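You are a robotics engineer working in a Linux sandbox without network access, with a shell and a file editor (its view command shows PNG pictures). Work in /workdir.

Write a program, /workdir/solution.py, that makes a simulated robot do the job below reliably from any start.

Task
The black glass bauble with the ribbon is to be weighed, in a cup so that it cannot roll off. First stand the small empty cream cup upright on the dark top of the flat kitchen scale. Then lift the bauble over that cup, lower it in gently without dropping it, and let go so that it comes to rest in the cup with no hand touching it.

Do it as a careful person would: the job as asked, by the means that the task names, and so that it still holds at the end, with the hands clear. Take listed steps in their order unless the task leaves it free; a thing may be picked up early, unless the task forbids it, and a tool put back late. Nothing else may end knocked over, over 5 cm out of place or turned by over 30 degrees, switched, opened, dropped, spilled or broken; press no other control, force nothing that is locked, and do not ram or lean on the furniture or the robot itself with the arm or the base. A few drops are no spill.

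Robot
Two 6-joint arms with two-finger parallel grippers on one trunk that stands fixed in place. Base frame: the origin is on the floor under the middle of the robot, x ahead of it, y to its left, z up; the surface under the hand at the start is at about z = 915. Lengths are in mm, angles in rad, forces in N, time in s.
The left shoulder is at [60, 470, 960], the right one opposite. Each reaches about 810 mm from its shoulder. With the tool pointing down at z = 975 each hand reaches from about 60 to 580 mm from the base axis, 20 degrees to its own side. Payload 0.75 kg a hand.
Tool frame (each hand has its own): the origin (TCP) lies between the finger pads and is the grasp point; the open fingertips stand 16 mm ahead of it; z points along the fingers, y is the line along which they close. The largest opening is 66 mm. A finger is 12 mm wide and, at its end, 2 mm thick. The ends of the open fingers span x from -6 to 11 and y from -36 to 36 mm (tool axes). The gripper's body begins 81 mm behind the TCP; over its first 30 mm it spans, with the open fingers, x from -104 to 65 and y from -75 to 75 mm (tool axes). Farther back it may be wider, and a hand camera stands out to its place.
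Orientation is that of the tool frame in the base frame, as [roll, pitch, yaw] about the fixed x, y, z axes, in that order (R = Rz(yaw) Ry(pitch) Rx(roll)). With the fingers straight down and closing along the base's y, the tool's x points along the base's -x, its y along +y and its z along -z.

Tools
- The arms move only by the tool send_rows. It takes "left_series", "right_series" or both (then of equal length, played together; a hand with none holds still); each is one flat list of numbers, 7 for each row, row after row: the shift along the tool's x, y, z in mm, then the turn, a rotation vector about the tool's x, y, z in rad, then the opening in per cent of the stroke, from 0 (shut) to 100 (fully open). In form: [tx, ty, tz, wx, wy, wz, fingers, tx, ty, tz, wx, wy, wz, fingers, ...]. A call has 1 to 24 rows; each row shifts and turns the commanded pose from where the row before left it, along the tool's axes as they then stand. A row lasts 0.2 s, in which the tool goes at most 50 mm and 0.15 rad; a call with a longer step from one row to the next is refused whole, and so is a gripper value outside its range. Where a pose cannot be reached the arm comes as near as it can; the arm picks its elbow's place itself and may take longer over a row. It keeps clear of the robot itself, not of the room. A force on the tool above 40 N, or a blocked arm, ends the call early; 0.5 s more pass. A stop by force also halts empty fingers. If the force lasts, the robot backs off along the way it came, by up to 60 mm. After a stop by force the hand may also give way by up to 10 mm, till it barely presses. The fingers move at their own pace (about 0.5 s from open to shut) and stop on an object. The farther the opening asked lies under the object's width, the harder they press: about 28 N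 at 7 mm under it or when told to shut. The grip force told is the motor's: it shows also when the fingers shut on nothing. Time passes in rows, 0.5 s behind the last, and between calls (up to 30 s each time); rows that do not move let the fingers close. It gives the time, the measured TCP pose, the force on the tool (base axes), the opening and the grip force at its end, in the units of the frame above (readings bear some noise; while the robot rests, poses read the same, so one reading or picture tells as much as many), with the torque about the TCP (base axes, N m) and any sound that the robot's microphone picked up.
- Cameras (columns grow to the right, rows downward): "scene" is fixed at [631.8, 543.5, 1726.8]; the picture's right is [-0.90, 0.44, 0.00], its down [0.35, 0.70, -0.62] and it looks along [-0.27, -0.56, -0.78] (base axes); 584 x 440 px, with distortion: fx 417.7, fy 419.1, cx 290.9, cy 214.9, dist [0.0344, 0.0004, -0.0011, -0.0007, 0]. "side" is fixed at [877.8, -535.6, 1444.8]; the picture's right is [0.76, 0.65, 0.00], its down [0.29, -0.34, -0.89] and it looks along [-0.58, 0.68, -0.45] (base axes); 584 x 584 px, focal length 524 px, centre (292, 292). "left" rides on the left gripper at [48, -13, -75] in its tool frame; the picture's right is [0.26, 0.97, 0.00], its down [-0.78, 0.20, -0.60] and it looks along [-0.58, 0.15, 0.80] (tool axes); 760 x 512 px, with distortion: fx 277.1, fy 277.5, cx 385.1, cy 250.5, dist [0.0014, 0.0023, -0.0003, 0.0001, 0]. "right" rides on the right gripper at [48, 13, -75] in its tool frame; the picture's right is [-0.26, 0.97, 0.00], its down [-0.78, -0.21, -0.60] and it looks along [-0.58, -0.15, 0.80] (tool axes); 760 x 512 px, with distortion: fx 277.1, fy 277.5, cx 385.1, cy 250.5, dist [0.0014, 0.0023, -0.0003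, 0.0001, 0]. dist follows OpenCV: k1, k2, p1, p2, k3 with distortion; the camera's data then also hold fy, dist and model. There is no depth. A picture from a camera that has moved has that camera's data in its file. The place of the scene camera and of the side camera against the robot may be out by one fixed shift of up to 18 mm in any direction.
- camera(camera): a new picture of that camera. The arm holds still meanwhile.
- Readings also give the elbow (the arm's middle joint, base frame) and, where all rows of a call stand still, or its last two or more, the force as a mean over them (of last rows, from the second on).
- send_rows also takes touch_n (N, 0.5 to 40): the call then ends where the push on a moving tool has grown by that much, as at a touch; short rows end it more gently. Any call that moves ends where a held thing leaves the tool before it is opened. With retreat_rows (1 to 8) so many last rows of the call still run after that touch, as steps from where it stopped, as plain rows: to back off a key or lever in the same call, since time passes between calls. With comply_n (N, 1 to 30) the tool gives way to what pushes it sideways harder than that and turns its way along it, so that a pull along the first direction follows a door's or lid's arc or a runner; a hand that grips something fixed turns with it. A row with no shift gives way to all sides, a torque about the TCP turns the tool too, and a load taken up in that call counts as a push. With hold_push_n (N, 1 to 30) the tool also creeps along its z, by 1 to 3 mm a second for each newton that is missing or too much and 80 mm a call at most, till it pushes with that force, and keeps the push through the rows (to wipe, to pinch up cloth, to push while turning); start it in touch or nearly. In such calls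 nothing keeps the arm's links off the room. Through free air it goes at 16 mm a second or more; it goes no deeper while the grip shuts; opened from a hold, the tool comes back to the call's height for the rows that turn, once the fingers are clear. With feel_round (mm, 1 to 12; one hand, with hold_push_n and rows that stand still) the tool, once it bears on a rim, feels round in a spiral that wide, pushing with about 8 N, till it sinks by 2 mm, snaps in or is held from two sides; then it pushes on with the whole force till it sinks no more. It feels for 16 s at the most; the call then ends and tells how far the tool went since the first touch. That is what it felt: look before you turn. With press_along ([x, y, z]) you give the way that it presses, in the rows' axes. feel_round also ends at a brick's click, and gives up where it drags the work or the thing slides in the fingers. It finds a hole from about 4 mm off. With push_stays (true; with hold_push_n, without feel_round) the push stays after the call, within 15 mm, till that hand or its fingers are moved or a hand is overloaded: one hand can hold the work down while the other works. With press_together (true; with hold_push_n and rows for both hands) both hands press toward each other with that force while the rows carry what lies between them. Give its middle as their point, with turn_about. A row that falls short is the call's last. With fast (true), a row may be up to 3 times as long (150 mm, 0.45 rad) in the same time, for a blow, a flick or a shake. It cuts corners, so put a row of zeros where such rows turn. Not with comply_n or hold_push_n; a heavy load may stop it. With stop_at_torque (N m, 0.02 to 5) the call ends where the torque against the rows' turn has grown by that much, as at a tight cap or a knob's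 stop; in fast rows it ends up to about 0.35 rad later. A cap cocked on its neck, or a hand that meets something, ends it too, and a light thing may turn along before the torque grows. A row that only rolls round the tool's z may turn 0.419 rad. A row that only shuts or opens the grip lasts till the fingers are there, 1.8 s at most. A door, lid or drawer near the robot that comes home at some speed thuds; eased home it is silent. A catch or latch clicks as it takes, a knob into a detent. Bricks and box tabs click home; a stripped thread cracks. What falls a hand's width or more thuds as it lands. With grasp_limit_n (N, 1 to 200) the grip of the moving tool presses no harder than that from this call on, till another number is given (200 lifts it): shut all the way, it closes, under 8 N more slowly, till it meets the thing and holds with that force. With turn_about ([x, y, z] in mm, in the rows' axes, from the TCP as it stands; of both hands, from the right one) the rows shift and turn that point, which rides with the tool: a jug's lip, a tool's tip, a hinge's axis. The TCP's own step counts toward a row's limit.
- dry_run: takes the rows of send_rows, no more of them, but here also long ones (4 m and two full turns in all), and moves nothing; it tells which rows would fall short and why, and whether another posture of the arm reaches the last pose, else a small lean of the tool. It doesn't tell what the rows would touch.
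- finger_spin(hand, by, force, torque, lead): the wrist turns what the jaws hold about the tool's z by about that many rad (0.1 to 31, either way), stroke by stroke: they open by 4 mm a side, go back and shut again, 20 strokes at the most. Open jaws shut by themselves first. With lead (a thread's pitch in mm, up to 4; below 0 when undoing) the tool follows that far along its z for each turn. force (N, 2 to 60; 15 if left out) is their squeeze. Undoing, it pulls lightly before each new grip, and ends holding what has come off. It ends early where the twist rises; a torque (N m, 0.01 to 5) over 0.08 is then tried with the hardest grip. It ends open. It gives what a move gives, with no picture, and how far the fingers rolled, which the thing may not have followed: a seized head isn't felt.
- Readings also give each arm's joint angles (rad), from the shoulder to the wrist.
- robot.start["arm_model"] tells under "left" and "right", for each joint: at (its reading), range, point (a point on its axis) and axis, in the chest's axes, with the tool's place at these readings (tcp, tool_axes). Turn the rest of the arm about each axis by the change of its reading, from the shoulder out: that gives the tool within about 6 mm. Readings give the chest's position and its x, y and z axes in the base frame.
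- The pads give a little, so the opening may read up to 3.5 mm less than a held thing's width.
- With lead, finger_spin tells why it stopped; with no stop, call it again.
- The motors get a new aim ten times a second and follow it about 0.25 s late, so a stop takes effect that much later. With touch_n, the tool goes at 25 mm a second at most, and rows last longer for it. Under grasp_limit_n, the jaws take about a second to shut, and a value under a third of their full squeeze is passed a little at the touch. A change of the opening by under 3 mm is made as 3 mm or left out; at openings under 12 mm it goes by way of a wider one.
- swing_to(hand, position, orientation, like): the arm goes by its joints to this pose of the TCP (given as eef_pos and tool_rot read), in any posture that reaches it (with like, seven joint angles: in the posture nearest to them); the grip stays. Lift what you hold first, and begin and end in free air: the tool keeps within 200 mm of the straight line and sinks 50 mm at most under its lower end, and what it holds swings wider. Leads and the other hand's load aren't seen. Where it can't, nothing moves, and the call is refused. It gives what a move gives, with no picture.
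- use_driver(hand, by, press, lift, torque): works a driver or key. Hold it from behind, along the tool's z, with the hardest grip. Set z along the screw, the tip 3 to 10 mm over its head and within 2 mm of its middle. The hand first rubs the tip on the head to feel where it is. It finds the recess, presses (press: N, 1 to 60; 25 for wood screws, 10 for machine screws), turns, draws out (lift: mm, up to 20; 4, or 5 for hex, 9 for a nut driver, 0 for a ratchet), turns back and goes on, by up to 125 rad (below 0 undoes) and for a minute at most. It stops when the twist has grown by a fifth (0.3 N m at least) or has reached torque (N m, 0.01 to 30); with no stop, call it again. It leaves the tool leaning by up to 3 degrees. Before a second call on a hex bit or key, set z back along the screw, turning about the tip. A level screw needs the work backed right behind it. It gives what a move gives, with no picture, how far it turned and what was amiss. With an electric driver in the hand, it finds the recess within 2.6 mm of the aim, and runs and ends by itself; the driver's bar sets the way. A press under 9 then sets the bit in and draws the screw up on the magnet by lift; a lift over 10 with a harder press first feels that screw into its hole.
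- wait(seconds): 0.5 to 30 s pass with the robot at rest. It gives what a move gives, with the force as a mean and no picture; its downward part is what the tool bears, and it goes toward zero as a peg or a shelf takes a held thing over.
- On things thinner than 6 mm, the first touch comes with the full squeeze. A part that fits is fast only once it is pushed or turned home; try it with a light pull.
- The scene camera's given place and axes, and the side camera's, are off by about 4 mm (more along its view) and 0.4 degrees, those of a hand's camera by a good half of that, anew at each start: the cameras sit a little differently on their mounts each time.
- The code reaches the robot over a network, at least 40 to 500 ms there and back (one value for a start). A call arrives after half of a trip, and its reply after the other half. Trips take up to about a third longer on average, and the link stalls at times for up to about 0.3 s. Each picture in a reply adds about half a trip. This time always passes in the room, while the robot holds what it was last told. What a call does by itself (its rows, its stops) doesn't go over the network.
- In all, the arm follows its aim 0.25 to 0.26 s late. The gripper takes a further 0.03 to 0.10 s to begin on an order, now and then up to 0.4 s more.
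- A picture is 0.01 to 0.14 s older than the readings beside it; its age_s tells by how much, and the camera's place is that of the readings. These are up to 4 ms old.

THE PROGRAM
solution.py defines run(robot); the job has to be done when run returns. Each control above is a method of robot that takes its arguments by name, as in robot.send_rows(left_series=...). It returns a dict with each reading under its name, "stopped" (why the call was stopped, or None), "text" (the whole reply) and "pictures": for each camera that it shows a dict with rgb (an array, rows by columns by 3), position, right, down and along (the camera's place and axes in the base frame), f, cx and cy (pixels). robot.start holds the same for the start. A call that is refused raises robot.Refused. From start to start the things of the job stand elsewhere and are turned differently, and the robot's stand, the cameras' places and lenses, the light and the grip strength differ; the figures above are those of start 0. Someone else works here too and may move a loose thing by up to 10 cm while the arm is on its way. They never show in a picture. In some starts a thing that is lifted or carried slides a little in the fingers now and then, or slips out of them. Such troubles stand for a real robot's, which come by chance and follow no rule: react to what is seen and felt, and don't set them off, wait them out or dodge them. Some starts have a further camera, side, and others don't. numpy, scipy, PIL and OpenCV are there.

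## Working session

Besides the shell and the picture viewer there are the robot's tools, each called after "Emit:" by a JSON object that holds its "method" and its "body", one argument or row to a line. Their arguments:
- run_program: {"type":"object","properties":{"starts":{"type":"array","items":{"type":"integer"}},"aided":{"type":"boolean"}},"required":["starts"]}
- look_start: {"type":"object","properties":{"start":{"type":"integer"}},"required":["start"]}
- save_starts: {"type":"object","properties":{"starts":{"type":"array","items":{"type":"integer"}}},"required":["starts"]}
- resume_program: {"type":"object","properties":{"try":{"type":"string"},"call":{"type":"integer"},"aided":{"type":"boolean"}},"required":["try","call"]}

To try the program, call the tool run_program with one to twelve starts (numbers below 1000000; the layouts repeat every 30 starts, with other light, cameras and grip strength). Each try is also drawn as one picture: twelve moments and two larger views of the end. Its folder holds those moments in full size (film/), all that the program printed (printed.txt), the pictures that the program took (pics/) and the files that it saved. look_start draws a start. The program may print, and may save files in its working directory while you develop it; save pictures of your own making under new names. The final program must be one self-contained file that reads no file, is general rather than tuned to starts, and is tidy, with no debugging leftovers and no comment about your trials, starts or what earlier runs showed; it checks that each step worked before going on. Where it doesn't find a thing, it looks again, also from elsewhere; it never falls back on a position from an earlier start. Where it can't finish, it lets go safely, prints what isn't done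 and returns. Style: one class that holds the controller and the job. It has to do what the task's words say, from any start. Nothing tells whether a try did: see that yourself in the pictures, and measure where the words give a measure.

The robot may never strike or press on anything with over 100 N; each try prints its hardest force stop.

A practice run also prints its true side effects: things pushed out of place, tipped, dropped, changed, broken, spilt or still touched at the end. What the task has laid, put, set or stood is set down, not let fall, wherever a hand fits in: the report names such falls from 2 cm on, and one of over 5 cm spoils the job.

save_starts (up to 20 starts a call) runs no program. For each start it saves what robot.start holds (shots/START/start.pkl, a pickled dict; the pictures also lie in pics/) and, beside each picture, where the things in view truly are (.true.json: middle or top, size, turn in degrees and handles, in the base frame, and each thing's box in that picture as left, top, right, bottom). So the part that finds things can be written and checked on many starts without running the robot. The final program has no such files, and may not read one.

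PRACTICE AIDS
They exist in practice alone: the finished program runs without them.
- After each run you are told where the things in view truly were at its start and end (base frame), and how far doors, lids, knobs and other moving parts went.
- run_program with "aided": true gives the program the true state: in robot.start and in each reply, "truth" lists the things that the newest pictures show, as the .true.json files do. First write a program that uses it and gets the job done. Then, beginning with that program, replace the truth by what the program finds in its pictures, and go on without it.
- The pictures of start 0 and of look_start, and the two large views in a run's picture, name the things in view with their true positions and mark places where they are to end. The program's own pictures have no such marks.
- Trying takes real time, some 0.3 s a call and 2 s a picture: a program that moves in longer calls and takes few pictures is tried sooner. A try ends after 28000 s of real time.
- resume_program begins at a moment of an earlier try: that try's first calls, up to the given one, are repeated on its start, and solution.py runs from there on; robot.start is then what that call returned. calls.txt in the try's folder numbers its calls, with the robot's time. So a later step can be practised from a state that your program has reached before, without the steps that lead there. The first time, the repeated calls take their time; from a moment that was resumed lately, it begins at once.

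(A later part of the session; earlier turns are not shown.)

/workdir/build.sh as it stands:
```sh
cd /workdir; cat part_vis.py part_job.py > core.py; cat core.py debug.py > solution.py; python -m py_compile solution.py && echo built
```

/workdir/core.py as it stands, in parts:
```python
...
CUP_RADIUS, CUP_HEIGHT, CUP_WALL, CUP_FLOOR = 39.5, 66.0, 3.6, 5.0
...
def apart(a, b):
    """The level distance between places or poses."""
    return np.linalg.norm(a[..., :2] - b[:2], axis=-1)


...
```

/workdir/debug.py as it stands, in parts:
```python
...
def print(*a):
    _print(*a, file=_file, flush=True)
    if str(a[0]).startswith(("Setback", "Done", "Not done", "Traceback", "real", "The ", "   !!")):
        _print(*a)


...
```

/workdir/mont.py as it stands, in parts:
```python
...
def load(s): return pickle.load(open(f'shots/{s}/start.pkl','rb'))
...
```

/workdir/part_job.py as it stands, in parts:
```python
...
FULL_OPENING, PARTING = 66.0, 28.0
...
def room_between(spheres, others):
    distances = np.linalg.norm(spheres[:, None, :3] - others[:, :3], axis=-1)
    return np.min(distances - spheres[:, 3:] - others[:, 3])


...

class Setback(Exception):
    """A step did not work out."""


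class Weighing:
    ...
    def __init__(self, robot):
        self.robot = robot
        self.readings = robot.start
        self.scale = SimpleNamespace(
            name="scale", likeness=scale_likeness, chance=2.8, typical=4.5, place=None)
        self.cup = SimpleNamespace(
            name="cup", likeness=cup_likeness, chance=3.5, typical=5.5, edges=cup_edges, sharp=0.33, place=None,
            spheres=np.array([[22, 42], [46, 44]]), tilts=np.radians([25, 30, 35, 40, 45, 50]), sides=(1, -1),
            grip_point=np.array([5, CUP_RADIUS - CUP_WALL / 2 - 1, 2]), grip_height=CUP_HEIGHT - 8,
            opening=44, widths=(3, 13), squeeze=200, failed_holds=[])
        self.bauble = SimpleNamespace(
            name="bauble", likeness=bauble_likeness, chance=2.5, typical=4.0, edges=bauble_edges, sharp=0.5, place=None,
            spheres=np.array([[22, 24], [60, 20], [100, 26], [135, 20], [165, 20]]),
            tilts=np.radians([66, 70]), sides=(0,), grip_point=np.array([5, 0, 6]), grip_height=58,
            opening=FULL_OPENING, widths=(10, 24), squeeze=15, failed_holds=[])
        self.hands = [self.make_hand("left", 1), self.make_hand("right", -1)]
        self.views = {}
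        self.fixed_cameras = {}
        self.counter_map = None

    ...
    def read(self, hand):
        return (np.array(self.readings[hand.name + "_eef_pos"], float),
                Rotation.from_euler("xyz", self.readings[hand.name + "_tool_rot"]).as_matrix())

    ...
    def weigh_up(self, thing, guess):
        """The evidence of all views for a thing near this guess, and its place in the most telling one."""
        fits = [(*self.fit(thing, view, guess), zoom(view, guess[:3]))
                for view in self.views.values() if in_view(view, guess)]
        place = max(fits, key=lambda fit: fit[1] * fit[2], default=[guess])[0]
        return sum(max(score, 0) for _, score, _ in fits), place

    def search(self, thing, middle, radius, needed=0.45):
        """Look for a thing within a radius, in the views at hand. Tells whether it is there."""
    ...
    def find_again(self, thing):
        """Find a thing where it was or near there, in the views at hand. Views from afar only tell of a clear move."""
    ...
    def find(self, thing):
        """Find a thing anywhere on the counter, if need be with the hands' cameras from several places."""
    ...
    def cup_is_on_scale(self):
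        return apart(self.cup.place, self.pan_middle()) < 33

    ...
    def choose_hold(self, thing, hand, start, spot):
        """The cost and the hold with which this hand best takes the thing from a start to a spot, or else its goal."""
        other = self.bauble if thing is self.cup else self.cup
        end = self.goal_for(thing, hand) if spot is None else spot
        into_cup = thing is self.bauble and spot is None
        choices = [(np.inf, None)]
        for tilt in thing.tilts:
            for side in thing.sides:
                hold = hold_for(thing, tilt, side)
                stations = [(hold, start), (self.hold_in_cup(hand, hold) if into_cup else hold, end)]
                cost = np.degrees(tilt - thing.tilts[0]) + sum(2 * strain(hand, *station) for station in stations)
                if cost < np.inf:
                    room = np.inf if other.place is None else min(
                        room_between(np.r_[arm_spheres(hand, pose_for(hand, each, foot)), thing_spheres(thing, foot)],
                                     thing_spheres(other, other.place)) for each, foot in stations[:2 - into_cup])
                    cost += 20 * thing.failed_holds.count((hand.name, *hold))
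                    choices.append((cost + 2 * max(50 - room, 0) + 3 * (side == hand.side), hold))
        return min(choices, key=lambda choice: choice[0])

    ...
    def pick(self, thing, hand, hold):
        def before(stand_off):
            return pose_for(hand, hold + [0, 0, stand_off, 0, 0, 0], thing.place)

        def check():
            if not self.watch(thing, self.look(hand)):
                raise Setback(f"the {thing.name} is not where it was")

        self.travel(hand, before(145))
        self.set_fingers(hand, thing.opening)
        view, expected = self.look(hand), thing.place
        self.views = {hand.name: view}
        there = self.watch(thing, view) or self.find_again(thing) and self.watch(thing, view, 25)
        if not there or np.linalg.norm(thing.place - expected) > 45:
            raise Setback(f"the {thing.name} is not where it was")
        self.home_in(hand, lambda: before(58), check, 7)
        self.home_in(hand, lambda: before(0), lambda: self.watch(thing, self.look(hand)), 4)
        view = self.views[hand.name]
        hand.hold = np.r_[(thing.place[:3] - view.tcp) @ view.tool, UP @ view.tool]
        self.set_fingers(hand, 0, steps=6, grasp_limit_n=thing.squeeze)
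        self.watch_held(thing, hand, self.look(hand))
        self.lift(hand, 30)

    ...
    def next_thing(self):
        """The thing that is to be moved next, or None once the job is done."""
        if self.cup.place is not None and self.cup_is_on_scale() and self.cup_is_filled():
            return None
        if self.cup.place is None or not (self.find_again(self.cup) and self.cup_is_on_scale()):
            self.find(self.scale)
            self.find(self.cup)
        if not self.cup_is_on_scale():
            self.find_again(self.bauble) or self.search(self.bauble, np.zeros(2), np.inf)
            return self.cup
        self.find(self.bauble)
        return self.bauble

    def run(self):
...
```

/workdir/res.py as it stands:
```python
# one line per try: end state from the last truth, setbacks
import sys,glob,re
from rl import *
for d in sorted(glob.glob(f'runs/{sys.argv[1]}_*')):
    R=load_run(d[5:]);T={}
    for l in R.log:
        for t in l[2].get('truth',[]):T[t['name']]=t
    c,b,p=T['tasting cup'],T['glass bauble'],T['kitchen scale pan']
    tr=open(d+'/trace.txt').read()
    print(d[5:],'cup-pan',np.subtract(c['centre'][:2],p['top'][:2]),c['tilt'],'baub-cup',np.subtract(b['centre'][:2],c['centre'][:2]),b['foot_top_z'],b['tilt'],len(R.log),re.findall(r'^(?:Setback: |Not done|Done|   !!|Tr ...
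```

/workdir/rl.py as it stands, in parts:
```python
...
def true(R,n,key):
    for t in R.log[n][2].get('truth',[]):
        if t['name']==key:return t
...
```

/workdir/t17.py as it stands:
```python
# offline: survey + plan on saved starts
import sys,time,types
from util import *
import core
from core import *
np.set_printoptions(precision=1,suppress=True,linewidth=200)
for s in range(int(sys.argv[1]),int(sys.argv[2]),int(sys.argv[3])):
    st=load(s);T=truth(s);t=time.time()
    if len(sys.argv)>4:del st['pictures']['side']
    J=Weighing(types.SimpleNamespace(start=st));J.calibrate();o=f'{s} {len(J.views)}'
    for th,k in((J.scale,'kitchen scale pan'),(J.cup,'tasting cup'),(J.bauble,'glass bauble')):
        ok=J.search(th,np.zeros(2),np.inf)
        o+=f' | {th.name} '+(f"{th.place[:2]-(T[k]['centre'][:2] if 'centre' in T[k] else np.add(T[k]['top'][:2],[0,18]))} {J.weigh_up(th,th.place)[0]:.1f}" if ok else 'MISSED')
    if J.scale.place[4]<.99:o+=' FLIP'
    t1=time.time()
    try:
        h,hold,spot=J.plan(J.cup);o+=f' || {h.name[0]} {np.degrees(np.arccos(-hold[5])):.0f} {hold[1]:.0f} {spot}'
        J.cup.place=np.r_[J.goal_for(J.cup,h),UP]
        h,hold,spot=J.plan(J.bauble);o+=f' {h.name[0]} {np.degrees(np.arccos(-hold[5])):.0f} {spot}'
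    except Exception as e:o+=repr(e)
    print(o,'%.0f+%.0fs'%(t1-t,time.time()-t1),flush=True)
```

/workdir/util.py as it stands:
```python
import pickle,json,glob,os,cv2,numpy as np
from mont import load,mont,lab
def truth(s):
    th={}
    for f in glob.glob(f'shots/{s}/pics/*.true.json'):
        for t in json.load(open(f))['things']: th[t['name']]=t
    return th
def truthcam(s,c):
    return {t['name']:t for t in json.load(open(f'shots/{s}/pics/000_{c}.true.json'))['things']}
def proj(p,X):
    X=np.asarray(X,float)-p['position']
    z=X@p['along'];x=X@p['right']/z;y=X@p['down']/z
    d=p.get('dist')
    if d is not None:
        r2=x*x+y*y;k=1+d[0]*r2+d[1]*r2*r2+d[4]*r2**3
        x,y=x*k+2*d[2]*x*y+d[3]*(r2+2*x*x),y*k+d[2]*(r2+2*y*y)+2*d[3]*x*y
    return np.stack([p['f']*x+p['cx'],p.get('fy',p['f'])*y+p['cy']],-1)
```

Emit:
{"method": "run_program", "body": {
  "starts": [70,75,76,77,78,79,80,81,82,83,84,85],
  "aided": true
}}

```text
start 70: the program ran to its end; ended at 267 s after 173 calls; force stops 0; side effects: none; picture: runs/017_start70/film.png
truly, at the start (base frame, mm): tasting cup middle [585.0, -244.0, 948.0], turned -83.0 degrees; kitchen scale pan top [600.0, 10.0, 933.0], turned 180.0 degrees; glass bauble middle [538.0, 250.0, 1005.0], turned -176.0 degrees; film lid middle [626.0, -550.0, 973.0], its own corners [[600.0, -514.0, 972.0], [600.0, -586.0, 972.0], [660.0, -586.0, 972.0], [660.0, -514.0, 972.0]], 100% lying open
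truly, at the end (base frame, mm): tasting cup middle [571.0, 11.0, 966.0], turned -46.0 degrees; kitchen scale pan top [600.0, 10.0, 933.0], turned 180.0 degrees; glass bauble middle [568.0, 9.0, 1027.0], turned -179.0 degrees; film lid middle [626.0, -550.0, 973.0], its own corners [[600.0, -514.0, 972.0], [600.0, -586.0, 972.0], [660.0, -586.0, 972.0], [660.0, -514.0, 972.0]], 100% lying open; rice cup middle [630.0, -550.0, 944.0], turned -90.0 degrees
truly, parts that move: kitchen scale tare button slides from 0 (shut) to 2 (open) mm: -0 at the start, -0 to -0 on the way, -0 at the end; dial turns from 0 (shut) to 355 (open) degrees: 0 at the start, 0 to 0 on the way, 0 at the end; linen drawer slides from 0 (shut) to 410 (open) mm: 0 at the start, 0 to 0 on the way, 0 at the end
Done: the bauble rests in the cup on the scale.
real 613 clock 266.6 calls 173

start 75: the program ran to its end; ended at 246 s after 162 calls; force stops 0; side effects: none; picture: runs/017_start75/film.png
truly, at the start (base frame, mm): tasting cup middle [486.0, -63.0, 948.0], turned 46.0 degrees; kitchen scale pan top [550.0, 145.0, 933.0], turned 180.0 degrees; glass bauble middle [535.0, 338.0, 1005.0], turned -91.0 degrees; kitchen scale tare button middle [495.0, 249.0, 934.0], slid to -0.0 (shut 0.0, open 2.0); film lid middle [576.0, -400.0, 973.0], its own corners [[550.0, -364.0, 972.0], [550.0, -436.0, 972.0], [610.0, -436.0, 972.0], [610.0, -364.0, 972.0]], 100% lying open; kitchen scale middle [550.0, 163.0, 924.0], turned 180.0 degrees; rice cup middle [580.0, -400.0, 944.0], turned -90.0 degrees; cereal bowl middle [610.0, -590.0, 949.0], turned -180.0 degrees
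truly, at the end (base frame, mm): tasting cup middle [553.0, 144.0, 966.0], turned 79.0 degrees; kitchen scale pan top [550.0, 145.0, 933.0], turned -180.0 degrees; glass bauble middle [584.0, 126.0, 1021.0], turned -110.0 degrees; film lid middle [576.0, -400.0, 973.0], its own corners [[550.0, -364.0, 972.0], [550.0, -436.0, 972.0], [610.0, -436.0, 972.0], [610.0, -364.0, 972.0]], 100% lying open; rice cup middle [580.0, -400.0, 944.0], turned -90.0 degrees; kitchen scale tare button middle [495.0, 249.0, 934.0], slid to -0.0 (shut 0.0, open 2.0); cereal bowl middle [610.0, -590.0, 949.0], turned -180.0 degrees; sponge middle [630.0, 490.0, 931.0]
truly, parts that move: kitchen scale tare button slides from 0 (shut) to 2 (open) mm: -0 at the start, -0 to -0 on the way, -0 at the end; linen drawer slides from 0 (shut) to 410 (open) mm: 0 at the start, 0 to 0 on the way, 0 at the end
Setback: the cup is not where it was.
Done: the bauble rests in the cup on the scale.
real 561 clock 246.2 calls 162

start 76: the program ran to its end; ended at 258 s after 156 calls; force stops 0; side effects: none; picture: runs/017_start76/film.png
truly, at the start (base frame, mm): tasting cup middle [600.0, -290.0, 948.0], turned -65.0 degrees; kitchen scale pan top [600.0, -66.0, 933.0], turned 180.0 degrees; glass bauble middle [610.0, 172.0, 1005.0], turned 129.0 degrees
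truly, at the end (base frame, mm): tasting cup middle [599.0, -68.0, 966.0], turned -40.0 degrees; kitchen scale pan top [600.0, -66.0, 933.0], turned 180.0 degrees; glass bauble middle [626.0, -44.0, 1021.0], turned 98.0 degrees; film lid middle [626.0, -550.0, 973.0], its own corners [[600.0, -514.0, 972.0], [600.0, -586.0, 972.0], [660.0, -586.0, 972.0], [660.0, -514.0, 972.0]], 100% lying open; rice cup middle [630.0, -550.0, 944.0], turned -90.0 degrees
truly, parts that move: kitchen scale tare button slides from 0 (shut) to 2 (open) mm: -0 at the start, -0 to -0 on the way, -0 at the end; dial turns from 0 (shut) to 355 (open) degrees: 0 at the start, 0 to 0 on the way, 0 at the end; linen drawer slides from 0 (shut) to 410 (open) mm: 0 at the start, 0 to 0 on the way, 0 at the end
Done: the bauble rests in the cup on the scale.
real 535 clock 257.6 calls 156

start 77: the program ran to its end; ended at 170 s after 117 calls; force stops 0; side effects: none; picture: runs/017_start77/film.png
truly, at the start (base frame, mm): tasting cup middle [409.0, -108.0, 948.0], turned -58.0 degrees; kitchen scale pan top [550.0, 87.0, 933.0], turned 180.0 degrees; glass bauble middle [420.0, 317.0, 1005.0], turned 164.0 degrees; kitchen scale tare button middle [495.0, 191.0, 934.0], slid to -0.0 (shut 0.0, open 2.0); kitchen scale middle [550.0, 105.0, 924.0], turned 180.0 degrees
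truly, at the end (base frame, mm): tasting cup middle [555.0, 85.0, 966.0], turned -38.0 degrees; kitchen scale pan top [550.0, 87.0, 933.0], turned -180.0 degrees; glass bauble middle [586.0, 66.0, 1021.0], turned 153.0 degrees; film lid middle [576.0, -400.0, 973.0], its own corners [[550.0, -364.0, 972.0], [550.0, -436.0, 972.0], [610.0, -436.0, 972.0], [610.0, -364.0, 972.0]], 100% lying open; rice cup middle [580.0, -400.0, 944.0], turned -90.0 degrees; cereal bowl middle [610.0, -590.0, 949.0], turned -180.0 degrees; sponge middle [630.0, 490.0, 931.0]; kitchen scale tare button middle [495.0, 191.0, 934.0], slid to -0.0 (shut 0.0, open 2.0)
truly, parts that move: kitchen scale tare button slides from 0 (shut) to 2 (open) mm: -0 at the start, -0 to -0 on the way, -0 at the end; linen drawer slides from 0 (shut) to 410 (open) mm: 0 at the start, 0 to 0 on the way, 0 at the end
Done: the bauble rests in the cup on the scale.
real 369 clock 170.1 calls 117

start 78: the program ran to its end; ended at 183 s after 114 calls; force stops 0; side effects: none; picture: runs/017_start78/film.png
truly, at the start (base frame, mm): tasting cup middle [461.0, -237.0, 948.0], turned -61.0 degrees; kitchen scale pan top [496.0, 32.0, 933.0], turned 180.0 degrees; glass bauble middle [527.0, 219.0, 1005.0], turned -71.0 degrees; kitchen scale tare button middle [441.0, 136.0, 934.0], slid to -0.0 (shut 0.0, open 2.0); kitchen scale middle [496.0, 50.0, 924.0], turned 180.0 degrees
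truly, at the end (base frame, mm): tasting cup middle [494.0, 43.0, 966.0], turned -10.0 degrees; kitchen scale pan top [496.0, 32.0, 933.0], turned -180.0 degrees; glass bauble middle [519.0, 16.0, 1021.0], turned -93.0 degrees; kitchen scale tare button middle [441.0, 136.0, 934.0], slid to -0.0 (shut 0.0, open 2.0); film lid middle [676.0, -400.0, 973.0], its own corners [[650.0, -364.0, 972.0], [650.0, -436.0, 972.0], [710.0, -436.0, 972.0], [710.0, -364.0, 972.0]], 100% lying open
truly, parts that move: kitchen scale tare button slides from 0 (shut) to 2 (open) mm: -0 at the start, -0 to -0 on the way, -0 at the end; cutlery drawer slides from 0 (shut) to 410 (open) mm: 0 at the start, 0 to 0 on the way, 0 at the end; linen drawer slides from 0 (shut) to 410 (open) mm: 0 at the start, 0 to 0 on the way, 0 at the end
Done: the bauble rests in the cup on the scale.
real 370 clock 183.0 calls 114

start 79: the program ran to its end; ended at 282 s after 154 calls; force stops 0; side effects: none; picture: runs/017_start79/film.png
truly, at the start (base frame, mm): tasting cup middle [533.0, -184.0, 948.0], turned -53.0 degrees; kitchen scale pan top [550.0, 72.0, 933.0], turned 180.0 degrees; glass bauble middle [402.0, 283.0, 1005.0], turned 50.0 degrees; kitchen scale tare button middle [495.0, 176.0, 934.0], slid to -0.0 (shut 0.0, open 2.0); kitchen scale middle [550.0, 90.0, 924.0], turned 180.0 degrees
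truly, at the end (base frame, mm): tasting cup middle [540.0, 53.0, 966.0], turned -11.0 degrees; kitchen scale pan top [550.0, 72.0, 933.0], turned 180.0 degrees; glass bauble middle [565.0, 26.0, 1019.0], turned 37.0 degrees; film lid middle [576.0, -500.0, 973.0], its own corners [[550.0, -464.0, 972.0], [550.0, -536.0, 972.0], [610.0, -536.0, 972.0], [610.0, -464.0, 972.0]], 100% lying open; rice cup middle [580.0, -500.0, 944.0], turned -90.0 degrees; sponge middle [630.0, 390.0, 931.0]; kitchen scale tare button middle [495.0, 176.0, 934.0], slid to -0.0 (shut 0.0, open 2.0); cereal bowl middle [610.0, -690.0, 949.0], turned 180.0 degrees
truly, parts that move: kitchen scale tare button slides from 0 (shut) to 2 (open) mm: -0 at the start, -0 to -0 on the way, -0 at the end; linen drawer slides from 0 (shut) to 410 (open) mm: 0 at the start, 0 to 0 on the way, 0 at the end; dial turns from 0 (shut) to 355 (open) degrees: 0 at the start, 0 to 0 on the way, 0 at the end
Done: the bauble rests in the cup on the scale.
real 567 clock 282.2 calls 154

start 80: the program ran to its end; ended at 187 s after 95 calls; force stops 0; side effects: none; picture: runs/017_start80/film.png
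truly, at the start (base frame, mm): tasting cup middle [367.0, -203.0, 948.0], turned -86.0 degrees; kitchen scale pan top [432.0, -18.0, 933.0], turned 180.0 degrees; glass bauble middle [324.0, 180.0, 1005.0], turned 52.0 degrees; kitchen scale middle [432.0, 0.0, 924.0], turned 180.0 degrees; kitchen scale tare button middle [377.0, 86.0, 934.0], slid to -0.0 (shut 0.0, open 2.0); sponge middle [680.0, 440.0, 931.0]
truly, at the end (base frame, mm): tasting cup middle [438.0, -17.0, 966.0], turned -78.0 degrees; kitchen scale pan top [432.0, -18.0, 933.0], turned 180.0 degrees; glass bauble middle [460.0, -46.0, 1023.0], turned 46.0 degrees; film lid middle [626.0, -450.0, 973.0], its own corners [[600.0, -414.0, 972.0], [600.0, -486.0, 972.0], [660.0, -486.0, 972.0], [660.0, -414.0, 972.0]], 100% lying open; rice cup middle [630.0, -450.0, 944.0], turned -90.0 degrees
truly, parts that move: kitchen scale tare button slides from 0 (shut) to 2 (open) mm: -0 at the start, -0 to -0 on the way, -0 at the end; linen drawer slides from 0 (shut) to 410 (open) mm: 0 at the start, 0 to 0 on the way, 0 at the end
Done: the bauble rests in the cup on the scale.
real 372 clock 186.3 calls 95

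start 81: the program ran to its end; ended at 313 s after 160 calls; force stops 0; side effects: none; picture: runs/017_start81/film.png
truly, at the start (base frame, mm): tasting cup middle [501.0, -478.0, 948.0], turned -154.0 degrees; kitchen scale pan top [582.0, -168.0, 933.0], turned 180.0 degrees; glass bauble middle [602.0, 180.0, 1005.0], turned 40.0 degrees; kitchen scale tare button middle [527.0, -64.0, 934.0], slid to -0.0 (shut 0.0, open 2.0); kitchen scale middle [582.0, -150.0, 924.0], turned 180.0 degrees
truly, at the end (base frame, mm): tasting cup middle [578.0, -170.0, 966.0], turned -125.0 degrees; kitchen scale pan top [582.0, -168.0, 933.0], turned 180.0 degrees; glass bauble middle [608.0, -149.0, 1019.0], turned 3.0 degrees; film lid middle [576.0, -600.0, 973.0], its own corners [[550.0, -564.0, 972.0], [550.0, -636.0, 972.0], [610.0, -636.0, 972.0], [610.0, -564.0, 972.0]], 100% lying open; rice cup middle [580.0, -600.0, 944.0], turned -90.0 degrees; sponge middle [630.0, 290.0, 931.0]
truly, parts that move: kitchen scale tare button slides from 0 (shut) to 2 (open) mm: -0 at the start, -0 to -0 on the way, -0 at the end; dial turns from 0 (shut) to 355 (open) degrees: 0 at the start, 0 to 0 on the way, 0 at the end; linen drawer slides from 0 (shut) to 410 (open) mm: 0 at the start, 0 to 0 on the way, 0 at the end
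Setback: the bauble is not where it was.
Done: the bauble rests in the cup on the scale.
real 606 clock 313.1 calls 160

start 82: the program ran to its end; ended at 237 s after 157 calls; force stops 0; side effects: none; picture: runs/017_start82/film.png
truly, at the start (base frame, mm): tasting cup middle [534.0, -284.0, 948.0], turned -49.0 degrees; kitchen scale pan top [550.0, -106.0, 933.0], turned 180.0 degrees; glass bauble middle [430.0, 212.0, 1005.0], turned -48.0 degrees; sponge middle [630.0, 490.0, 931.0]
truly, at the end (base frame, mm): tasting cup middle [548.0, -107.0, 966.0], turned -28.0 degrees; kitchen scale pan top [550.0, -106.0, 933.0], turned -180.0 degrees; glass bauble middle [575.0, -83.0, 1021.0], turned -69.0 degrees; film lid middle [576.0, -400.0, 973.0], its own corners [[550.0, -364.0, 972.0], [550.0, -436.0, 972.0], [610.0, -436.0, 972.0], [610.0, -364.0, 972.0]], 100% lying open; rice cup middle [580.0, -400.0, 944.0], turned -90.0 degrees; cereal bowl middle [610.0, -590.0, 949.0], turned -180.0 degrees; sponge middle [630.0, 490.0, 931.0]
truly, parts that move: kitchen scale tare button slides from 0 (shut) to 2 (open) mm: -0 at the start, -0 to -0 on the way, -0 at the end; cutlery drawer slides from 0 (shut) to 410 (open) mm: 0 at the start, 0 to 0 on the way, 0 at the end; dial turns from 0 (shut) to 355 (open) degrees: 0 at the start, 0 to 0 on the way, 0 at the end
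Done: the bauble rests in the cup on the scale.
real 522 clock 236.8 calls 157

start 83: the program ran to its end; ended at 251 s after 136 calls; force stops 0; side effects: none; picture: runs/017_start83/film.png
truly, at the start (base frame, mm): tasting cup middle [455.0, -266.0, 948.0], turned 161.0 degrees; kitchen scale pan top [650.0, -93.0, 933.0], turned 180.0 degrees; glass bauble middle [477.0, 175.0, 1005.0], turned -173.0 degrees; kitchen scale tare button middle [595.0, 11.0, 934.0], slid to -0.0 (shut 0.0, open 2.0); kitchen scale middle [650.0, -75.0, 924.0], turned 180.0 degrees
truly, at the end (base frame, mm): tasting cup middle [636.0, -108.0, 966.0], turned 165.0 degrees; kitchen scale pan top [650.0, -93.0, 933.0], turned 180.0 degrees; glass bauble middle [669.0, -91.0, 1020.0], turned 159.0 degrees; film lid middle [676.0, -600.0, 973.0], its own corners [[650.0, -564.0, 972.0], [650.0, -636.0, 972.0], [710.0, -636.0, 972.0], [710.0, -564.0, 972.0]], 100% lying open
truly, parts that move: kitchen scale tare button slides from 0 (shut) to 2 (open) mm: -0 at the start, -0 to -0 on the way, -0 at the end; linen drawer slides from 0 (shut) to 410 (open) mm: 0 at the start, 0 to 0 on the way, 0 at the end
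Done: the bauble rests in the cup on the scale.
real 519 clock 251.1 calls 136

start 84: the program ran to its end; ended at 309 s after 157 calls; force stops 0; side effects: none; picture: runs/017_start84/film.png
truly, at the start (base frame, mm): tasting cup middle [526.0, -129.0, 948.0], turned 70.0 degrees; kitchen scale pan top [600.0, 70.0, 933.0], turned 180.0 degrees; glass bauble middle [547.0, 239.0, 1005.0], turned 84.0 degrees; kitchen scale tare button middle [545.0, 174.0, 934.0], slid to -0.0 (shut 0.0, open 2.0); film lid middle [626.0, -550.0, 973.0], its own corners [[600.0, -514.0, 972.0], [600.0, -586.0, 972.0], [660.0, -586.0, 972.0], [660.0, -514.0, 972.0]], 100% lying open; rice cup middle [630.0, -550.0, 944.0], turned -90.0 degrees; kitchen scale middle [600.0, 88.0, 924.0], turned 180.0 degrees
truly, at the end (base frame, mm): tasting cup middle [601.0, 71.0, 966.0], turned 117.0 degrees; kitchen scale pan top [600.0, 70.0, 933.0], turned 180.0 degrees; glass bauble middle [628.0, 47.0, 1020.0], turned 75.0 degrees; film lid middle [626.0, -550.0, 973.0], its own corners [[600.0, -514.0, 972.0], [600.0, -586.0, 972.0], [660.0, -586.0, 972.0], [660.0, -514.0, 972.0]], 100% lying open; rice cup middle [630.0, -550.0, 944.0], turned -90.0 degrees
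truly, parts that move: kitchen scale tare button slides from 0 (shut) to 2 (open) mm: -0 at the start, -0 to -0 on the way, -0 at the end; linen drawer slides from 0 (shut) to 410 (open) mm: 0 at the start, 0 to 0 on the way, 0 at the end
Done: the bauble rests in the cup on the scale.
real 620 clock 308.4 calls 157

start 85: the program ran to its end; ended at 290 s after 149 calls; force stops 0; side effects: none; picture: runs/017_start85/film.png
truly, at the start (base frame, mm): tasting cup middle [470.0, -86.0, 948.0], turned 65.0 degrees; kitchen scale pan top [550.0, 83.0, 933.0], turned 180.0 degrees; glass bauble middle [368.0, 240.0, 1005.0], turned -54.0 degrees; kitchen scale tare button middle [495.0, 187.0, 934.0], slid to -0.0 (shut 0.0, open 2.0); film lid middle [576.0, -400.0, 973.0], its own corners [[550.0, -364.0, 972.0], [550.0, -436.0, 972.0], [610.0, -436.0, 972.0], [610.0, -364.0, 972.0]], 100% lying open; rice cup middle [580.0, -400.0, 944.0], turned -90.0 degrees; kitchen scale middle [550.0, 101.0, 924.0], turned 180.0 degrees; cereal bowl middle [610.0, -590.0, 949.0], turned -180.0 degrees
truly, at the end (base frame, mm): tasting cup middle [553.0, 79.0, 966.0], turned 94.0 degrees; kitchen scale pan top [550.0, 83.0, 933.0], turned 180.0 degrees; glass bauble middle [584.0, 59.0, 1021.0], turned -60.0 degrees; film lid middle [576.0, -400.0, 973.0], its own corners [[550.0, -364.0, 972.0], [550.0, -436.0, 972.0], [610.0, -436.0, 972.0], [610.0, -364.0, 972.0]], 100% lying open; rice cup middle [580.0, -400.0, 944.0], turned -90.0 degrees; cereal bowl middle [610.0, -590.0, 949.0], turned -180.0 degrees; kitchen scale tare button middle [495.0, 187.0, 934.0], slid to -0.0 (shut 0.0, open 2.0)
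truly, parts that move: kitchen scale tare button slides from 0 (shut) to 2 (open) mm: -0 at the start, -0 to -0 on the way, -0 at the end; linen drawer slides from 0 (shut) to 410 (open) mm: 0 at the start, 0 to 0 on the way, 0 at the end
Done: the bauble rests in the cup on the scale.
real 614 clock 290.0 calls 149
```

```bash
cd /workdir && grep -n -B12 -A8 "^Setback" runs/017_start81/trace.txt | cut -c1-200; python - <<'EOF'
import json
for t in json.load(open('/workdir/shots/0/pics/000_scene.true.json')) if True else []:
    print(t if not isinstance(t,str) else t)
EOF
OMP_NUM_THREADS=1 python res.py 017 | cut -c1-130
```

```text
27- 35 lift 5 z 999.0 lag 53
28- 39 look l  tcp [ 302.6  471.  1198.9] lag [ 0  3 -2  4  2] shift [2.2 0.6 4.2] tw [ 1.2  0.  -1.4] t/r [-1.  0.] F [1. 0. 0.] w 66.0 0.0
29- 40 look r  tcp [ 495.3 -181.  1129.8] lag [ 0 35 13  2  1] shift [ 1.8 -0.6 -1.2] tw [-0.7 -0.8  1.4] t/r [30. -3.] F [ 2.  2. -6.] w 66.0 0.1
30-    mouth 0.07 q 0.19->0.83 by [-4.7 -1.8  2.2]
31- 40 find_again cup True [ 579.06 -172.2   933.      0.      0.      1.  ] [('scene', 0.86), ('left', -1.75), ('right', 1.04)]
32- 40 search bauble r inf True [ 558.31 -456.82  915.      0.      0.      1.  ]
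33- 40 plan bauble right hold [57.99  0.   29.59 -0.91 -0.   -0.41] tilt 66 spot None
34- 43 look r  tcp [ 418.9 -466.5 1054.2] lag [-4 -9 -1 17 -3] shift [ 3.6 -4.1 -0.3] tw [ 0.3 -0.8  2.2] t/r [67. -2.] F [-1. -0.  8.] w 66.0 0.0
35- 43 watch bauble False [ 558.31 -456.82  915.  ] q 0.03->0.33 by [-1.6  5.5 -1.8] true [602. 180. 915.   0.]
36- 43 search bauble r 140 False [ 558.31 -456.82  915.      0.      0.      1.  ]
37- 43 find_again bauble False [ 558.31 -456.82  915.      0.      0.      1.  ] [('right', -1.17)]
38- 44 lift 5 z 1058.9 lag 23
39:Setback: the bauble is not where it was.
40- 48 look l  tcp [ 302.6  471.2 1198.7] lag [ 0  3 -2  4  2] shift [2.1 0.8 4.2] tw [ 1.2  0.  -1.4] t/r [-1.  0.] F [-1. -1. -0.] w 66.0 0.1
41- 49 look r  tcp [ 275.7 -465.1 1115.3] lag [ 0 -9 14 -4  0] shift [ 0.9 -0.2 -1.1] tw [-0.8 -0.8  1.6] t/r [39. -2.] F [ -7.  -2. -10.] w 66.0 0.1
42- 49 find_again cup True [ 579.06 -172.2   933.      0.      0.      1.  ] [('scene', 0.88), ('left', -1.75), ('right', -1.01)]
43- 49 search bauble r 140 False [ 558.31 -456.82  915.      0.      0.      1.  ]
44- 49 find_again bauble False [ 558.31 -456.82  915.      0.      0.      1.  ] [('scene', -1.45), ('left', -1.67), ('right', -1.11)]
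45- 49 search bauble r inf False [ 558.31 -456.82  915.      0.      0.      1.  ]
46- 52 look l  tcp [ 302.8  470.8 1199.1] lag [ 0  3 -2  4  2] shift [2.3 0.4 4.5] tw [ 1.1  0.1 -1.4] t/r [-1.  0.] F [-0. -0. -1.] w 66.0 0.0
47- 53 look r  tcp [ 303.9 -469.8 1175.2] lag [  2 -12  21  -6   0] shift [ 0.6 -0.7 -1.4] tw [-1.1 -0.8  1.3] t/r [24.  0.] F [ -6.   2. -11.] w 66.0 0.0
time_s
things
017_start70 cup-pan [-29.   1.] 0 baub-cup [-3. -2.] [937.0, 1118.0] 0 174 [': the bauble rests in the cup on the sca']
017_start75 cup-pan [ 3. -1.] 0 baub-cup [ 31. -18.] [928.0, 1114.0] 25 163 ['the cup is not where it was.', ': the bauble rests i
017_start76 cup-pan [-1. -2.] 0 baub-cup [27. 24.] [926.0, 1116.0] 25 157 [': the bauble rests in the cup on the sca']
017_start77 cup-pan [ 5. -2.] 0 baub-cup [ 31. -19.] [928.0, 1114.0] 25 118 [': the bauble rests in the cup on the sca']
017_start78 cup-pan [-2. 11.] 0 baub-cup [ 25. -27.] [926.0, 1116.0] 25 115 [': the bauble rests in the cup on the sca']
017_start79 cup-pan [-10. -19.] 0 baub-cup [ 25. -27.] [927.0, 1110.0] 29 155 [': the bauble rests in the cup on the sca']
017_start80 cup-pan [6. 1.] 0 baub-cup [ 22. -29.] [930.0, 1116.0] 22 96 [': the bauble rests in the cup on the sca']
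017_start81 cup-pan [-4. -2.] 0 baub-cup [30. 21.] [926.0, 1113.0] 28 161 ['the bauble is not where it was.', ': the bauble rests 
017_start82 cup-pan [-2. -1.] 0 baub-cup [27. 24.] [927.0, 1115.0] 25 158 [': the bauble rests in the cup on the sca']
017_start83 cup-pan [-14. -15.] 0 baub-cup [33. 17.] [925.0, 1115.0] 26 137 [': the bauble rests in the cup on the sca']
017_start84 cup-pan [1. 1.] 0 baub-cup [ 27. -24.] [926.0, 1114.0] 28 158 [': the bauble rests in the cup on the sca']
017_start85 cup-pan [ 3. -4.] 0 baub-cup [ 31. -20.] [926.0, 1115.0] 26 150 [': the bauble rests in the cup on the sca']
```

```bash
cd /workdir && head -6 runs/017_start81/trace.txt | cut -c1-200; sed -n 47,58p runs/017_start81/trace.txt | cut -c1-200; python - <<'EOF'
import json
for t in json.load(open('/workdir/shots/0/pics/000_scene.true.json'))['things']:
    if 'scale' in t['name']:print(t)
EOF
python - <<'EOF'
import cv2,glob,numpy as np
f=sorted(glob.glob('/workdir/runs/017_start81/pics/*_scene.png'));print(f)
ims=[cv2.resize(cv2.imread(f[i]),None,fx=1.4,fy=1.4) for i in (0,3)]
cv2.imwrite('/workdir/v/a.png',np.hstack(ims))
EOF
```

```text
  0 calibrate [(array([2.38, 0.68, 4.14]), array([-0.37,  0.24, -2.54])), (array([-1.85,  0.99, -1.63]), array([ 0.94,  0.89, -3.15]))] ['scene', 'left', 'right']
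  0 search scale r inf True [ 582.39 -152.38  915.      0.      1.      0.  ]
  0 search cup r inf True [ 498.91 -482.85  915.      0.      0.      1.  ]
  0 search bauble r inf False None
  0 plan cup right hold [ 34.   -36.7   52.23  -0.5   -0.    -0.87] tilt 30 spot None
  5 look r  tcp [ 430.3 -453.2 1099.8] lag [ 1 26  2  4 -1] shift [ 1.5 -1.3 -1.1] tw [-0.8 -0.8  1.8] t/r [29. -2.] F [ 6.  2. -2.] w 43.9 0.0
 53 look r  tcp [ 303.9 -469.8 1175.2] lag [  2 -12  21  -6   0] shift [ 0.6 -0.7 -1.4] tw [-1.1 -0.8  1.3] t/r [24.  0.] F [ -6.   2. -11.] w 66.0 0.0
 57 look l  tcp [ 299.5  399.3 1178.4] lag [ 2 23 -5 13  0] shift [ 0.4 -1.6  3.9] tw [ 1.1  0.1 -1.8] t/r [17.  0.] F [10. -1. 12.] w 66.0 0.1
 57 search bauble r inf False [ 558.31 -456.82  915.      0.      0.      1.  ]
 59 look l  tcp [ 291.9  253.5 1179.2] lag [ 4 -7 21  4 -4] shift [-2.2 -2.3  2.5] tw [ 0.8  0.1 -2. ] t/r [17. -0.] F [ -8.   8. -11.] w 66.0 0.1
 59 search bauble r inf True [604.98 177.79 915.     0.     0.     1.  ]
 59 plan bauble left hold [57.99  0.   29.59 -0.91 -0.   -0.41] tilt 66 spot [505. 100. 915.]
 62 look l  tcp [ 491.2  248.5 1045.5] lag [-1  1 -1  4  4] shift [3.8 3.  1.5] tw [-0.4 -0.1 -2.9] t/r [67.  3.] F [ 2. -2.  9.] w 66.0 0.0
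 62 watch bauble True [608.03 178.15 915.05] q 0.47->0.83 by [3.1 0.4 0.1] true [602. 180. 915.   0.]
 65 look l  tcp [ 561.6  204.9 1004.4] lag [ 1  3 14  1  2] shift [4.3 3.3 1. ] tw [-0.5 -0.  -2.8] t/r [66.  2.] F [-8.  6.  3.] w 66.0 0.0
 65 watch bauble True [607.85 178.34 915.38] q 0.77->0.78 by [-0.2  0.2  0.4] true [602. 180. 915.   0.]
 67 look l  tcp [605.3 179.4 978.5] lag [ 0  0 18  0 -3] shift [4.4 2.9 0.8] tw [-0.7 -0.  -3. ] t/r [66.  2.] F [-16.   8.  -0.] w 66.0 0.1
 67 watch bauble True [609.29 176.97 916.26] q 0.71->0.79 by [ 1.4 -1.4  1.3] true [602. 180. 915.   0.]
{'name': 'kitchen scale pan', 'top': [550.0, 83.0, 933.0], 'size': [146.0, 140.0], 'yaw': 180.0}
{'name': 'kitchen scale tare button', 'centre': [495.0, 187.0, 934.0], 'handles': [[495.0, 187.0, 936.0]], 'moves': 'slides', 'axis': [0.0, 0.0, -1.0], 'now': -0.0, 'shut_open': [0.0, 2.0], 'box': [271, 311, 280, 319]}
{'name': 'kitchen scale', 'centre': [550.0, 101.0, 924.0], 'size': [170.0, 220.0, 18.0], 'yaw': 180.0, 'tilt': 0, 'foot_top_z': [915.0, 933.0], 'box': [181, 242, 290, 354]}
['/workdir/runs/017_start81/pics/000_scene.png', '/workdir/runs/017_start81/pics/022_scene.png', '/workdir/runs/017_start81/pics/031_scene.png', '/workdir/runs/017_start81/pics/049_scene.png', '/workdir/runs/017_start81/pics/061_scene.png', '/workdir/runs/017_start81/pics/066_scene.png', '/workdir/runs/017_start81/pics/095_scene.png', '/workdir/runs/017_start81/pics/100_scene.png', '/workdir/runs/017_start81/pics/120_scene.png', '/workdir/runs/017_start81/pics/154_scene.png', '/workdir/runs/017_start81/pics/160_scene.png', '/workdir/runs/017_start81/pics/185_scene.png']
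```

View /workdir/v/a.png

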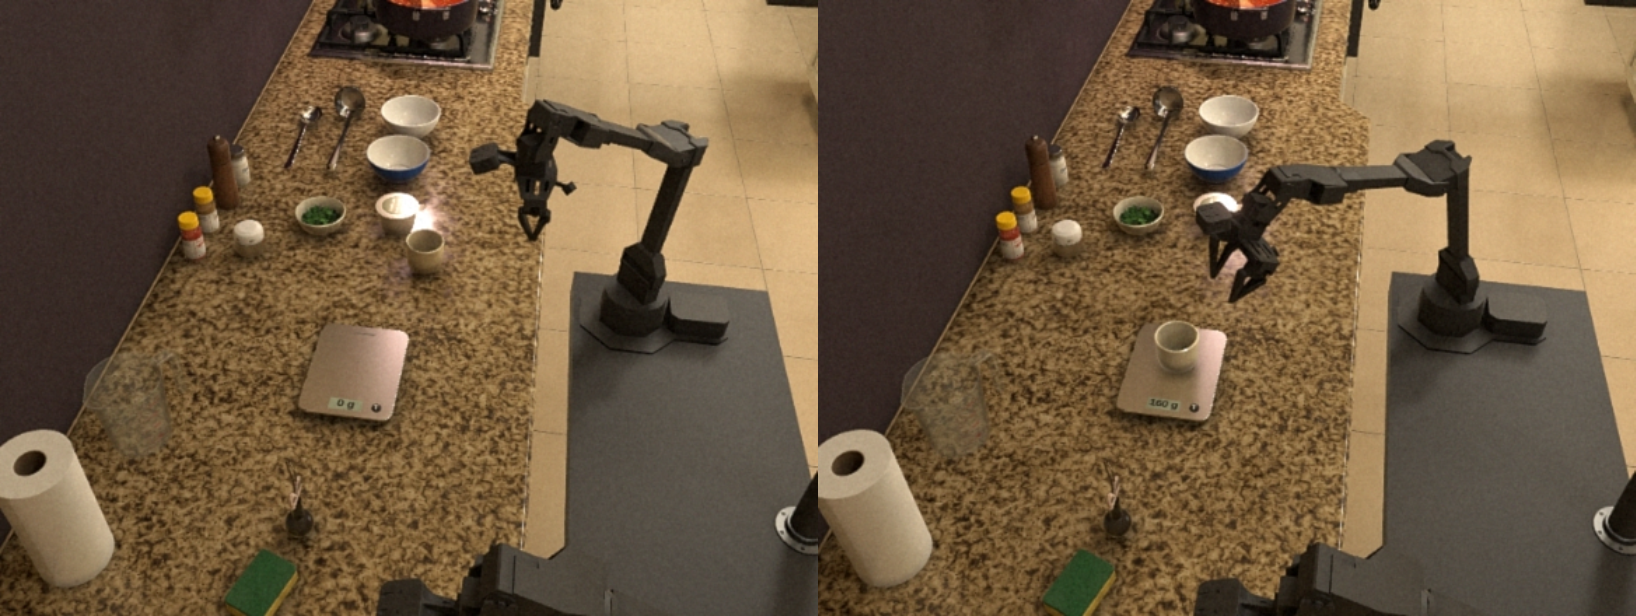

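```bash
cd /workdir && python - <<'EOF'
s=open('part_job.py').read()
def rep(a,b,n=1):
    global s
    assert s.count(a)==n,(s.count(a),a)
    s=s.replace(a,b)
rep('''        return sum(max(score, 0) for _, score, _ in fits), place
''','''        doubt = 0.7 * sum(apart(place, missed) < 30 for missed in thing.missed_at)
        return sum(max(score, 0) for _, score, _ in fits) - doubt, place
''')
rep('''        if not there or np.linalg.norm(thing.place - expected) > 45:
''','''        if not there or apart(thing.place, expected) > 45:
            thing.missed_at.append(expected)
''')
a=s.index("        self.scale = SimpleNamespace(");b=s.index("        self.hands = [self.make_hand")
s=s[:a]+'''        self.scale = make_thing("scale", likeness=scale_likeness, chance=2.8, typical=4.5)
        self.cup = make_thing(
            "cup", likeness=cup_likeness, chance=3.5, typical=5.5, edges=cup_edges, sharp=0.33,
            spheres=np.array([[22, 42], [46, 44]]), tilts=np.radians([25, 30, 35, 40, 45, 50]), sides=(1, -1),
            grip_point=np.array([5, CUP_RADIUS - CUP_WALL / 2 - 1, 2]), grip_height=CUP_HEIGHT - 8,
            opening=44, widths=(3, 13), squeeze=200)
        self.bauble = make_thing(
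            "bauble", likeness=bauble_likeness, chance=2.5, typical=4.0, edges=bauble_edges, sharp=0.5,
            spheres=np.array([[22, 24], [60, 20], [100, 26], [135, 20], [165, 20]]),
            tilts=np.radians([66, 70]), sides=(0,), grip_point=np.array([5, 0, 6]), grip_height=58,
            opening=FULL_OPENING, widths=(10, 24), squeeze=15)
'''+s[b:]
rep('''class Setback(Exception):''','''def make_thing(name, **traits):
    """A thing's place is its foot and its axis; for the scale, its middle and the way to its display."""
    return SimpleNamespace(name=name, place=None, missed_at=[], failed_holds=[], **traits)


class Setback(Exception):''')
rep('''        if not self.cup_is_on_scale():
            self.find_again(self.bauble) or self.search(self.bauble, np.zeros(2), np.inf)
            return self.cup
        self.find(self.bauble)
        return self.bauble
''','''        if self.cup_is_on_scale() or self.bauble.place is None:
            self.find(self.bauble)
        return self.bauble if self.cup_is_on_scale() else self.cup
''')
rep('''                    room = np.inf if other.place is None else min(
                        room_between(''','''                    room = min(
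                        room_between(''')
open('part_job.py','w').write(s)
EOF
sh build.sh; export OMP_NUM_THREADS=1; sed -i 's/ok=J.search(th,np.zeros(2),np.inf)/ok=J.search(th,np.zeros(2),np.inf)/' t17.py; (timeout 570 python t17.py 0 80 2 noside > o0.txt 2>&1 &) ; timeout 570 python t17.py 1 80 2 noside > o1.txt 2>&1; wc -l o0.txt o1.txt
```

```text
built
  15 o0.txt
  16 o1.txt
  31 total
```

```bash
cd /workdir && sort -n o0.txt o1.txt | cut -c1-190; ps aux --sort=-%cpu | head -5 | cut -c1-150
```

```text
0 3 | scale [-0.8  2.1] 1.6 | cup [-2.9  0.6] 2.0 | bauble [2.4 4.9] 1.5 || r 25 -37 [380. -75. 915.] l 66 None 23+4s
1 2 | scale [-4.1  3.8] 1.3 | cup [-2.3  3.3] 2.3 | bauble [ 1. 14.] 1.2 || r 25 37 None r 66 None 19+0s
2 3 | scale [-0.9  3.2] 1.3 | cup [-2.7  0.8] 2.0 | bauble [5.  4.2] 1.0 || r 30 -37 None l 66 None 22+0s
3 3 | scale [ 0.2 -2.9] 2.3 | cup [-0.2 -4.1] 0.5 | bauble [-4.8 -2.2] 0.6 || l 35 37 None l 66 None 28+0s
4 3 | scale [-0.5  2.8] 1.3 | cup [0.7 2.7] 1.8 | bauble [-2.8  5.2] 1.5 || l 30 37 None l 66 None 19+0s
5 3 | scale [ 6.4 -2.8] 1.5 | cup [ 8.2 -4.3] 2.1 | bauble [ 3.1 -0.3] 1.0 || r 25 -37 None l 66 None 23+0s
6 3 | scale [-1.4  3.5] 1.6 | cup [0.4 3.1] 1.9 | bauble [-2.   2.2] 1.1 || l 50 37 None l 66 None 24+0s
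7 3 | scale [-0.4 -0.7] 1.2 | cup [ 1.3 -3.4] 1.7 | bauble [-1.4  9.9] 1.0 || r 25 -37 None l 66 None 20+0s
8 3 | scale [-7.2  5.2] 2.0 | cup [-5.7  7.8] 1.9 | bauble [-3.8  2.1] 1.3 || l 25 37 None l 66 None 21+0s
9 3 | scale [-1.9 -2.3] 2.0 | cup [-4.6 -2.2] 2.0 | bauble [-2.8 -1.9] 0.9 || r 25 -37 None l 66 None 22+0s
10 3 | scale [11.4 13.1] 2.1 | cup [9.1 8. ] 1.1 | bauble [12.1 14.7] 2.1 || r 30 37 [380.  75. 915.] l 66 None 30+5s
11 3 | scale [-1.7  7.1] 1.3 | cup [0.2 8.2] 1.3 | bauble [-2.9 11.8] 1.0 || r 25 -37 None l 66 None 28+0s
12 3 | scale [ 1.6 -4.9] 1.5 | cup [ 0.1 -5.6] 2.1 | bauble [ 4.7 -4.9] 1.3 || r 25 -37 None l 66 None 24+0s
13 3 | scale [-2.4  0.4] 1.8 | cup [-0.9 -1.3] 0.9 | bauble [-3.4  2.4] 1.7 || r 45 -37 None l 66 None 29+0s
14 3 | scale [-2.4 -0.3] 2.0 | cup [-2.3 -0.7] 1.2 | bauble [3.1 5.5] 0.8 || r 35 -37 [330. 100. 915.] l 66 None 32+6s
15 3 | scale [3.9 1. ] 1.9 | cup [1.9 0.2] 1.1 | bauble [ 3.5 -0.2] 2.2 || l 50 37 None l 66 None 28+0s
16 3 | scale [-0.7 -0.8] 1.2 | cup [-0.6 -3.4] 1.1 | bauble [3.7 5.6] 1.0 || r 50 -37 None l 66 [355. 175. 915.] 30+2s
17 3 | scale [-0.7  8.7] 2.1 | cup [-2.9  8.4] 2.0 | bauble [ 0.3 11.4] 1.3 || l 50 -37 None l 66 None 23+0s
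18 3 | scale [-3.8 -3.2] 1.9 | cup [-5.3 -2.4] 2.2 | bauble [-1.7 -1.7] 2.0 || r 50 -37 None l 66 None 23+0s
19 3 | scale [-1.2  0.5] 2.2 | cup [-1.8 -0.6] 2.3 | bauble [2.4 8.7] 0.6 || r 25 -37 [380. -75. 915.] l 66 None 28+4s
20 3 | scale [-1.6  4.6] 1.2 | cup [-4.1  3.5] 2.4 | bauble [-1.7 10.1] 0.7 || r 30 -37 None l 66 None 44+0s
21 3 | scale [-1.  -2.5] 1.3 | cup [-1.  -2.1] 1.0 | bauble [ 0.1 -4.9] 0.8 || r 30 -37 None l 66 [405. 100. 915.] 35+5s
22 3 | scale [-2.5 -1. ] 1.3 | cup [-3.5  1.8] 1.8 | bauble [-5.8  2.6] 1.2 || r 35 -37 None l 66 [380. 150. 915.] 28+2s
23 3 | scale [1.5 0.8] 1.4 | cup [ 2.2 -0.7] 2.0 | bauble [-0.4  4.3] 1.1 || r 50 -37 None l 66 [405. 150. 915.] 37+4s
24 3 | scale [ 6.6 -3.4] 2.1 | cup [ 4.5 -4.5] 2.0 | bauble [4.4 3.7] 2.3 || r 25 -37 [ 405. -100.  915.] l 66 None 32+10s
25 3 | scale [-1.7 -1.3] 1.9 | cup [-3.3 -1.9] 1.1 | bauble [-2.7  5.7] 1.1 || r 25 -37 [ 330. -100.  915.] l 66 None 43+10s
26 3 | scale [-0.7  7.7] 0.9 | cup [1.2 5.6] 1.9 | bauble [-0.   3.1] 1.2 || r 30 37 None r 70 None 80+0s
27 2 | scale [ 3.7 -0.6] 1.4 | cup [ 1.2 -6.5] 2.3 | bauble [-2.   0.3] 1.0 || r 45 -37 None r 66 None 44+0s
28 3 | scale [4.5 2.2] 1.1 | cup [ 3.6 -0.2] 2.3 | bauble [0.9 3.8] 1.0 || r 35 -37 None l 66 [380. 150. 915.] 72+4s
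29 3 | scale [-1.  -5.1] 2.0 | cup [-0.3 -0.8] 1.0 | bauble [-1.8 -2.7] 1.2 || r 40 -37 [355. -25. 915.] l 66 None 45+8s
31 2 | scale [-2.9  5.7] 1.1 | cup [-5.6  3.6] 2.0 | bauble [-7.1  4.3] 0.8 || r 30 -37 None r 66 None 50+0s
USER       PID %CPU %MEM    VSZ   RSS TTY      STAT START   TIME COMMAND
agent     6263 14.2  0.1   7112  4232 ?        R    12:04   0:00 ps aux --sort=-%cpu
root      3127  0.8  0.0      0     0 ?        R    09:14   1:26 [kdamond.0]
root         1  0.6  0.3  67548 13588 ?        S<Ll 06:39   2:01 /process_api --firecracker-init --addr 0.0.0.0:2024 --max-ws-buffer-size 32768 --bloc
```

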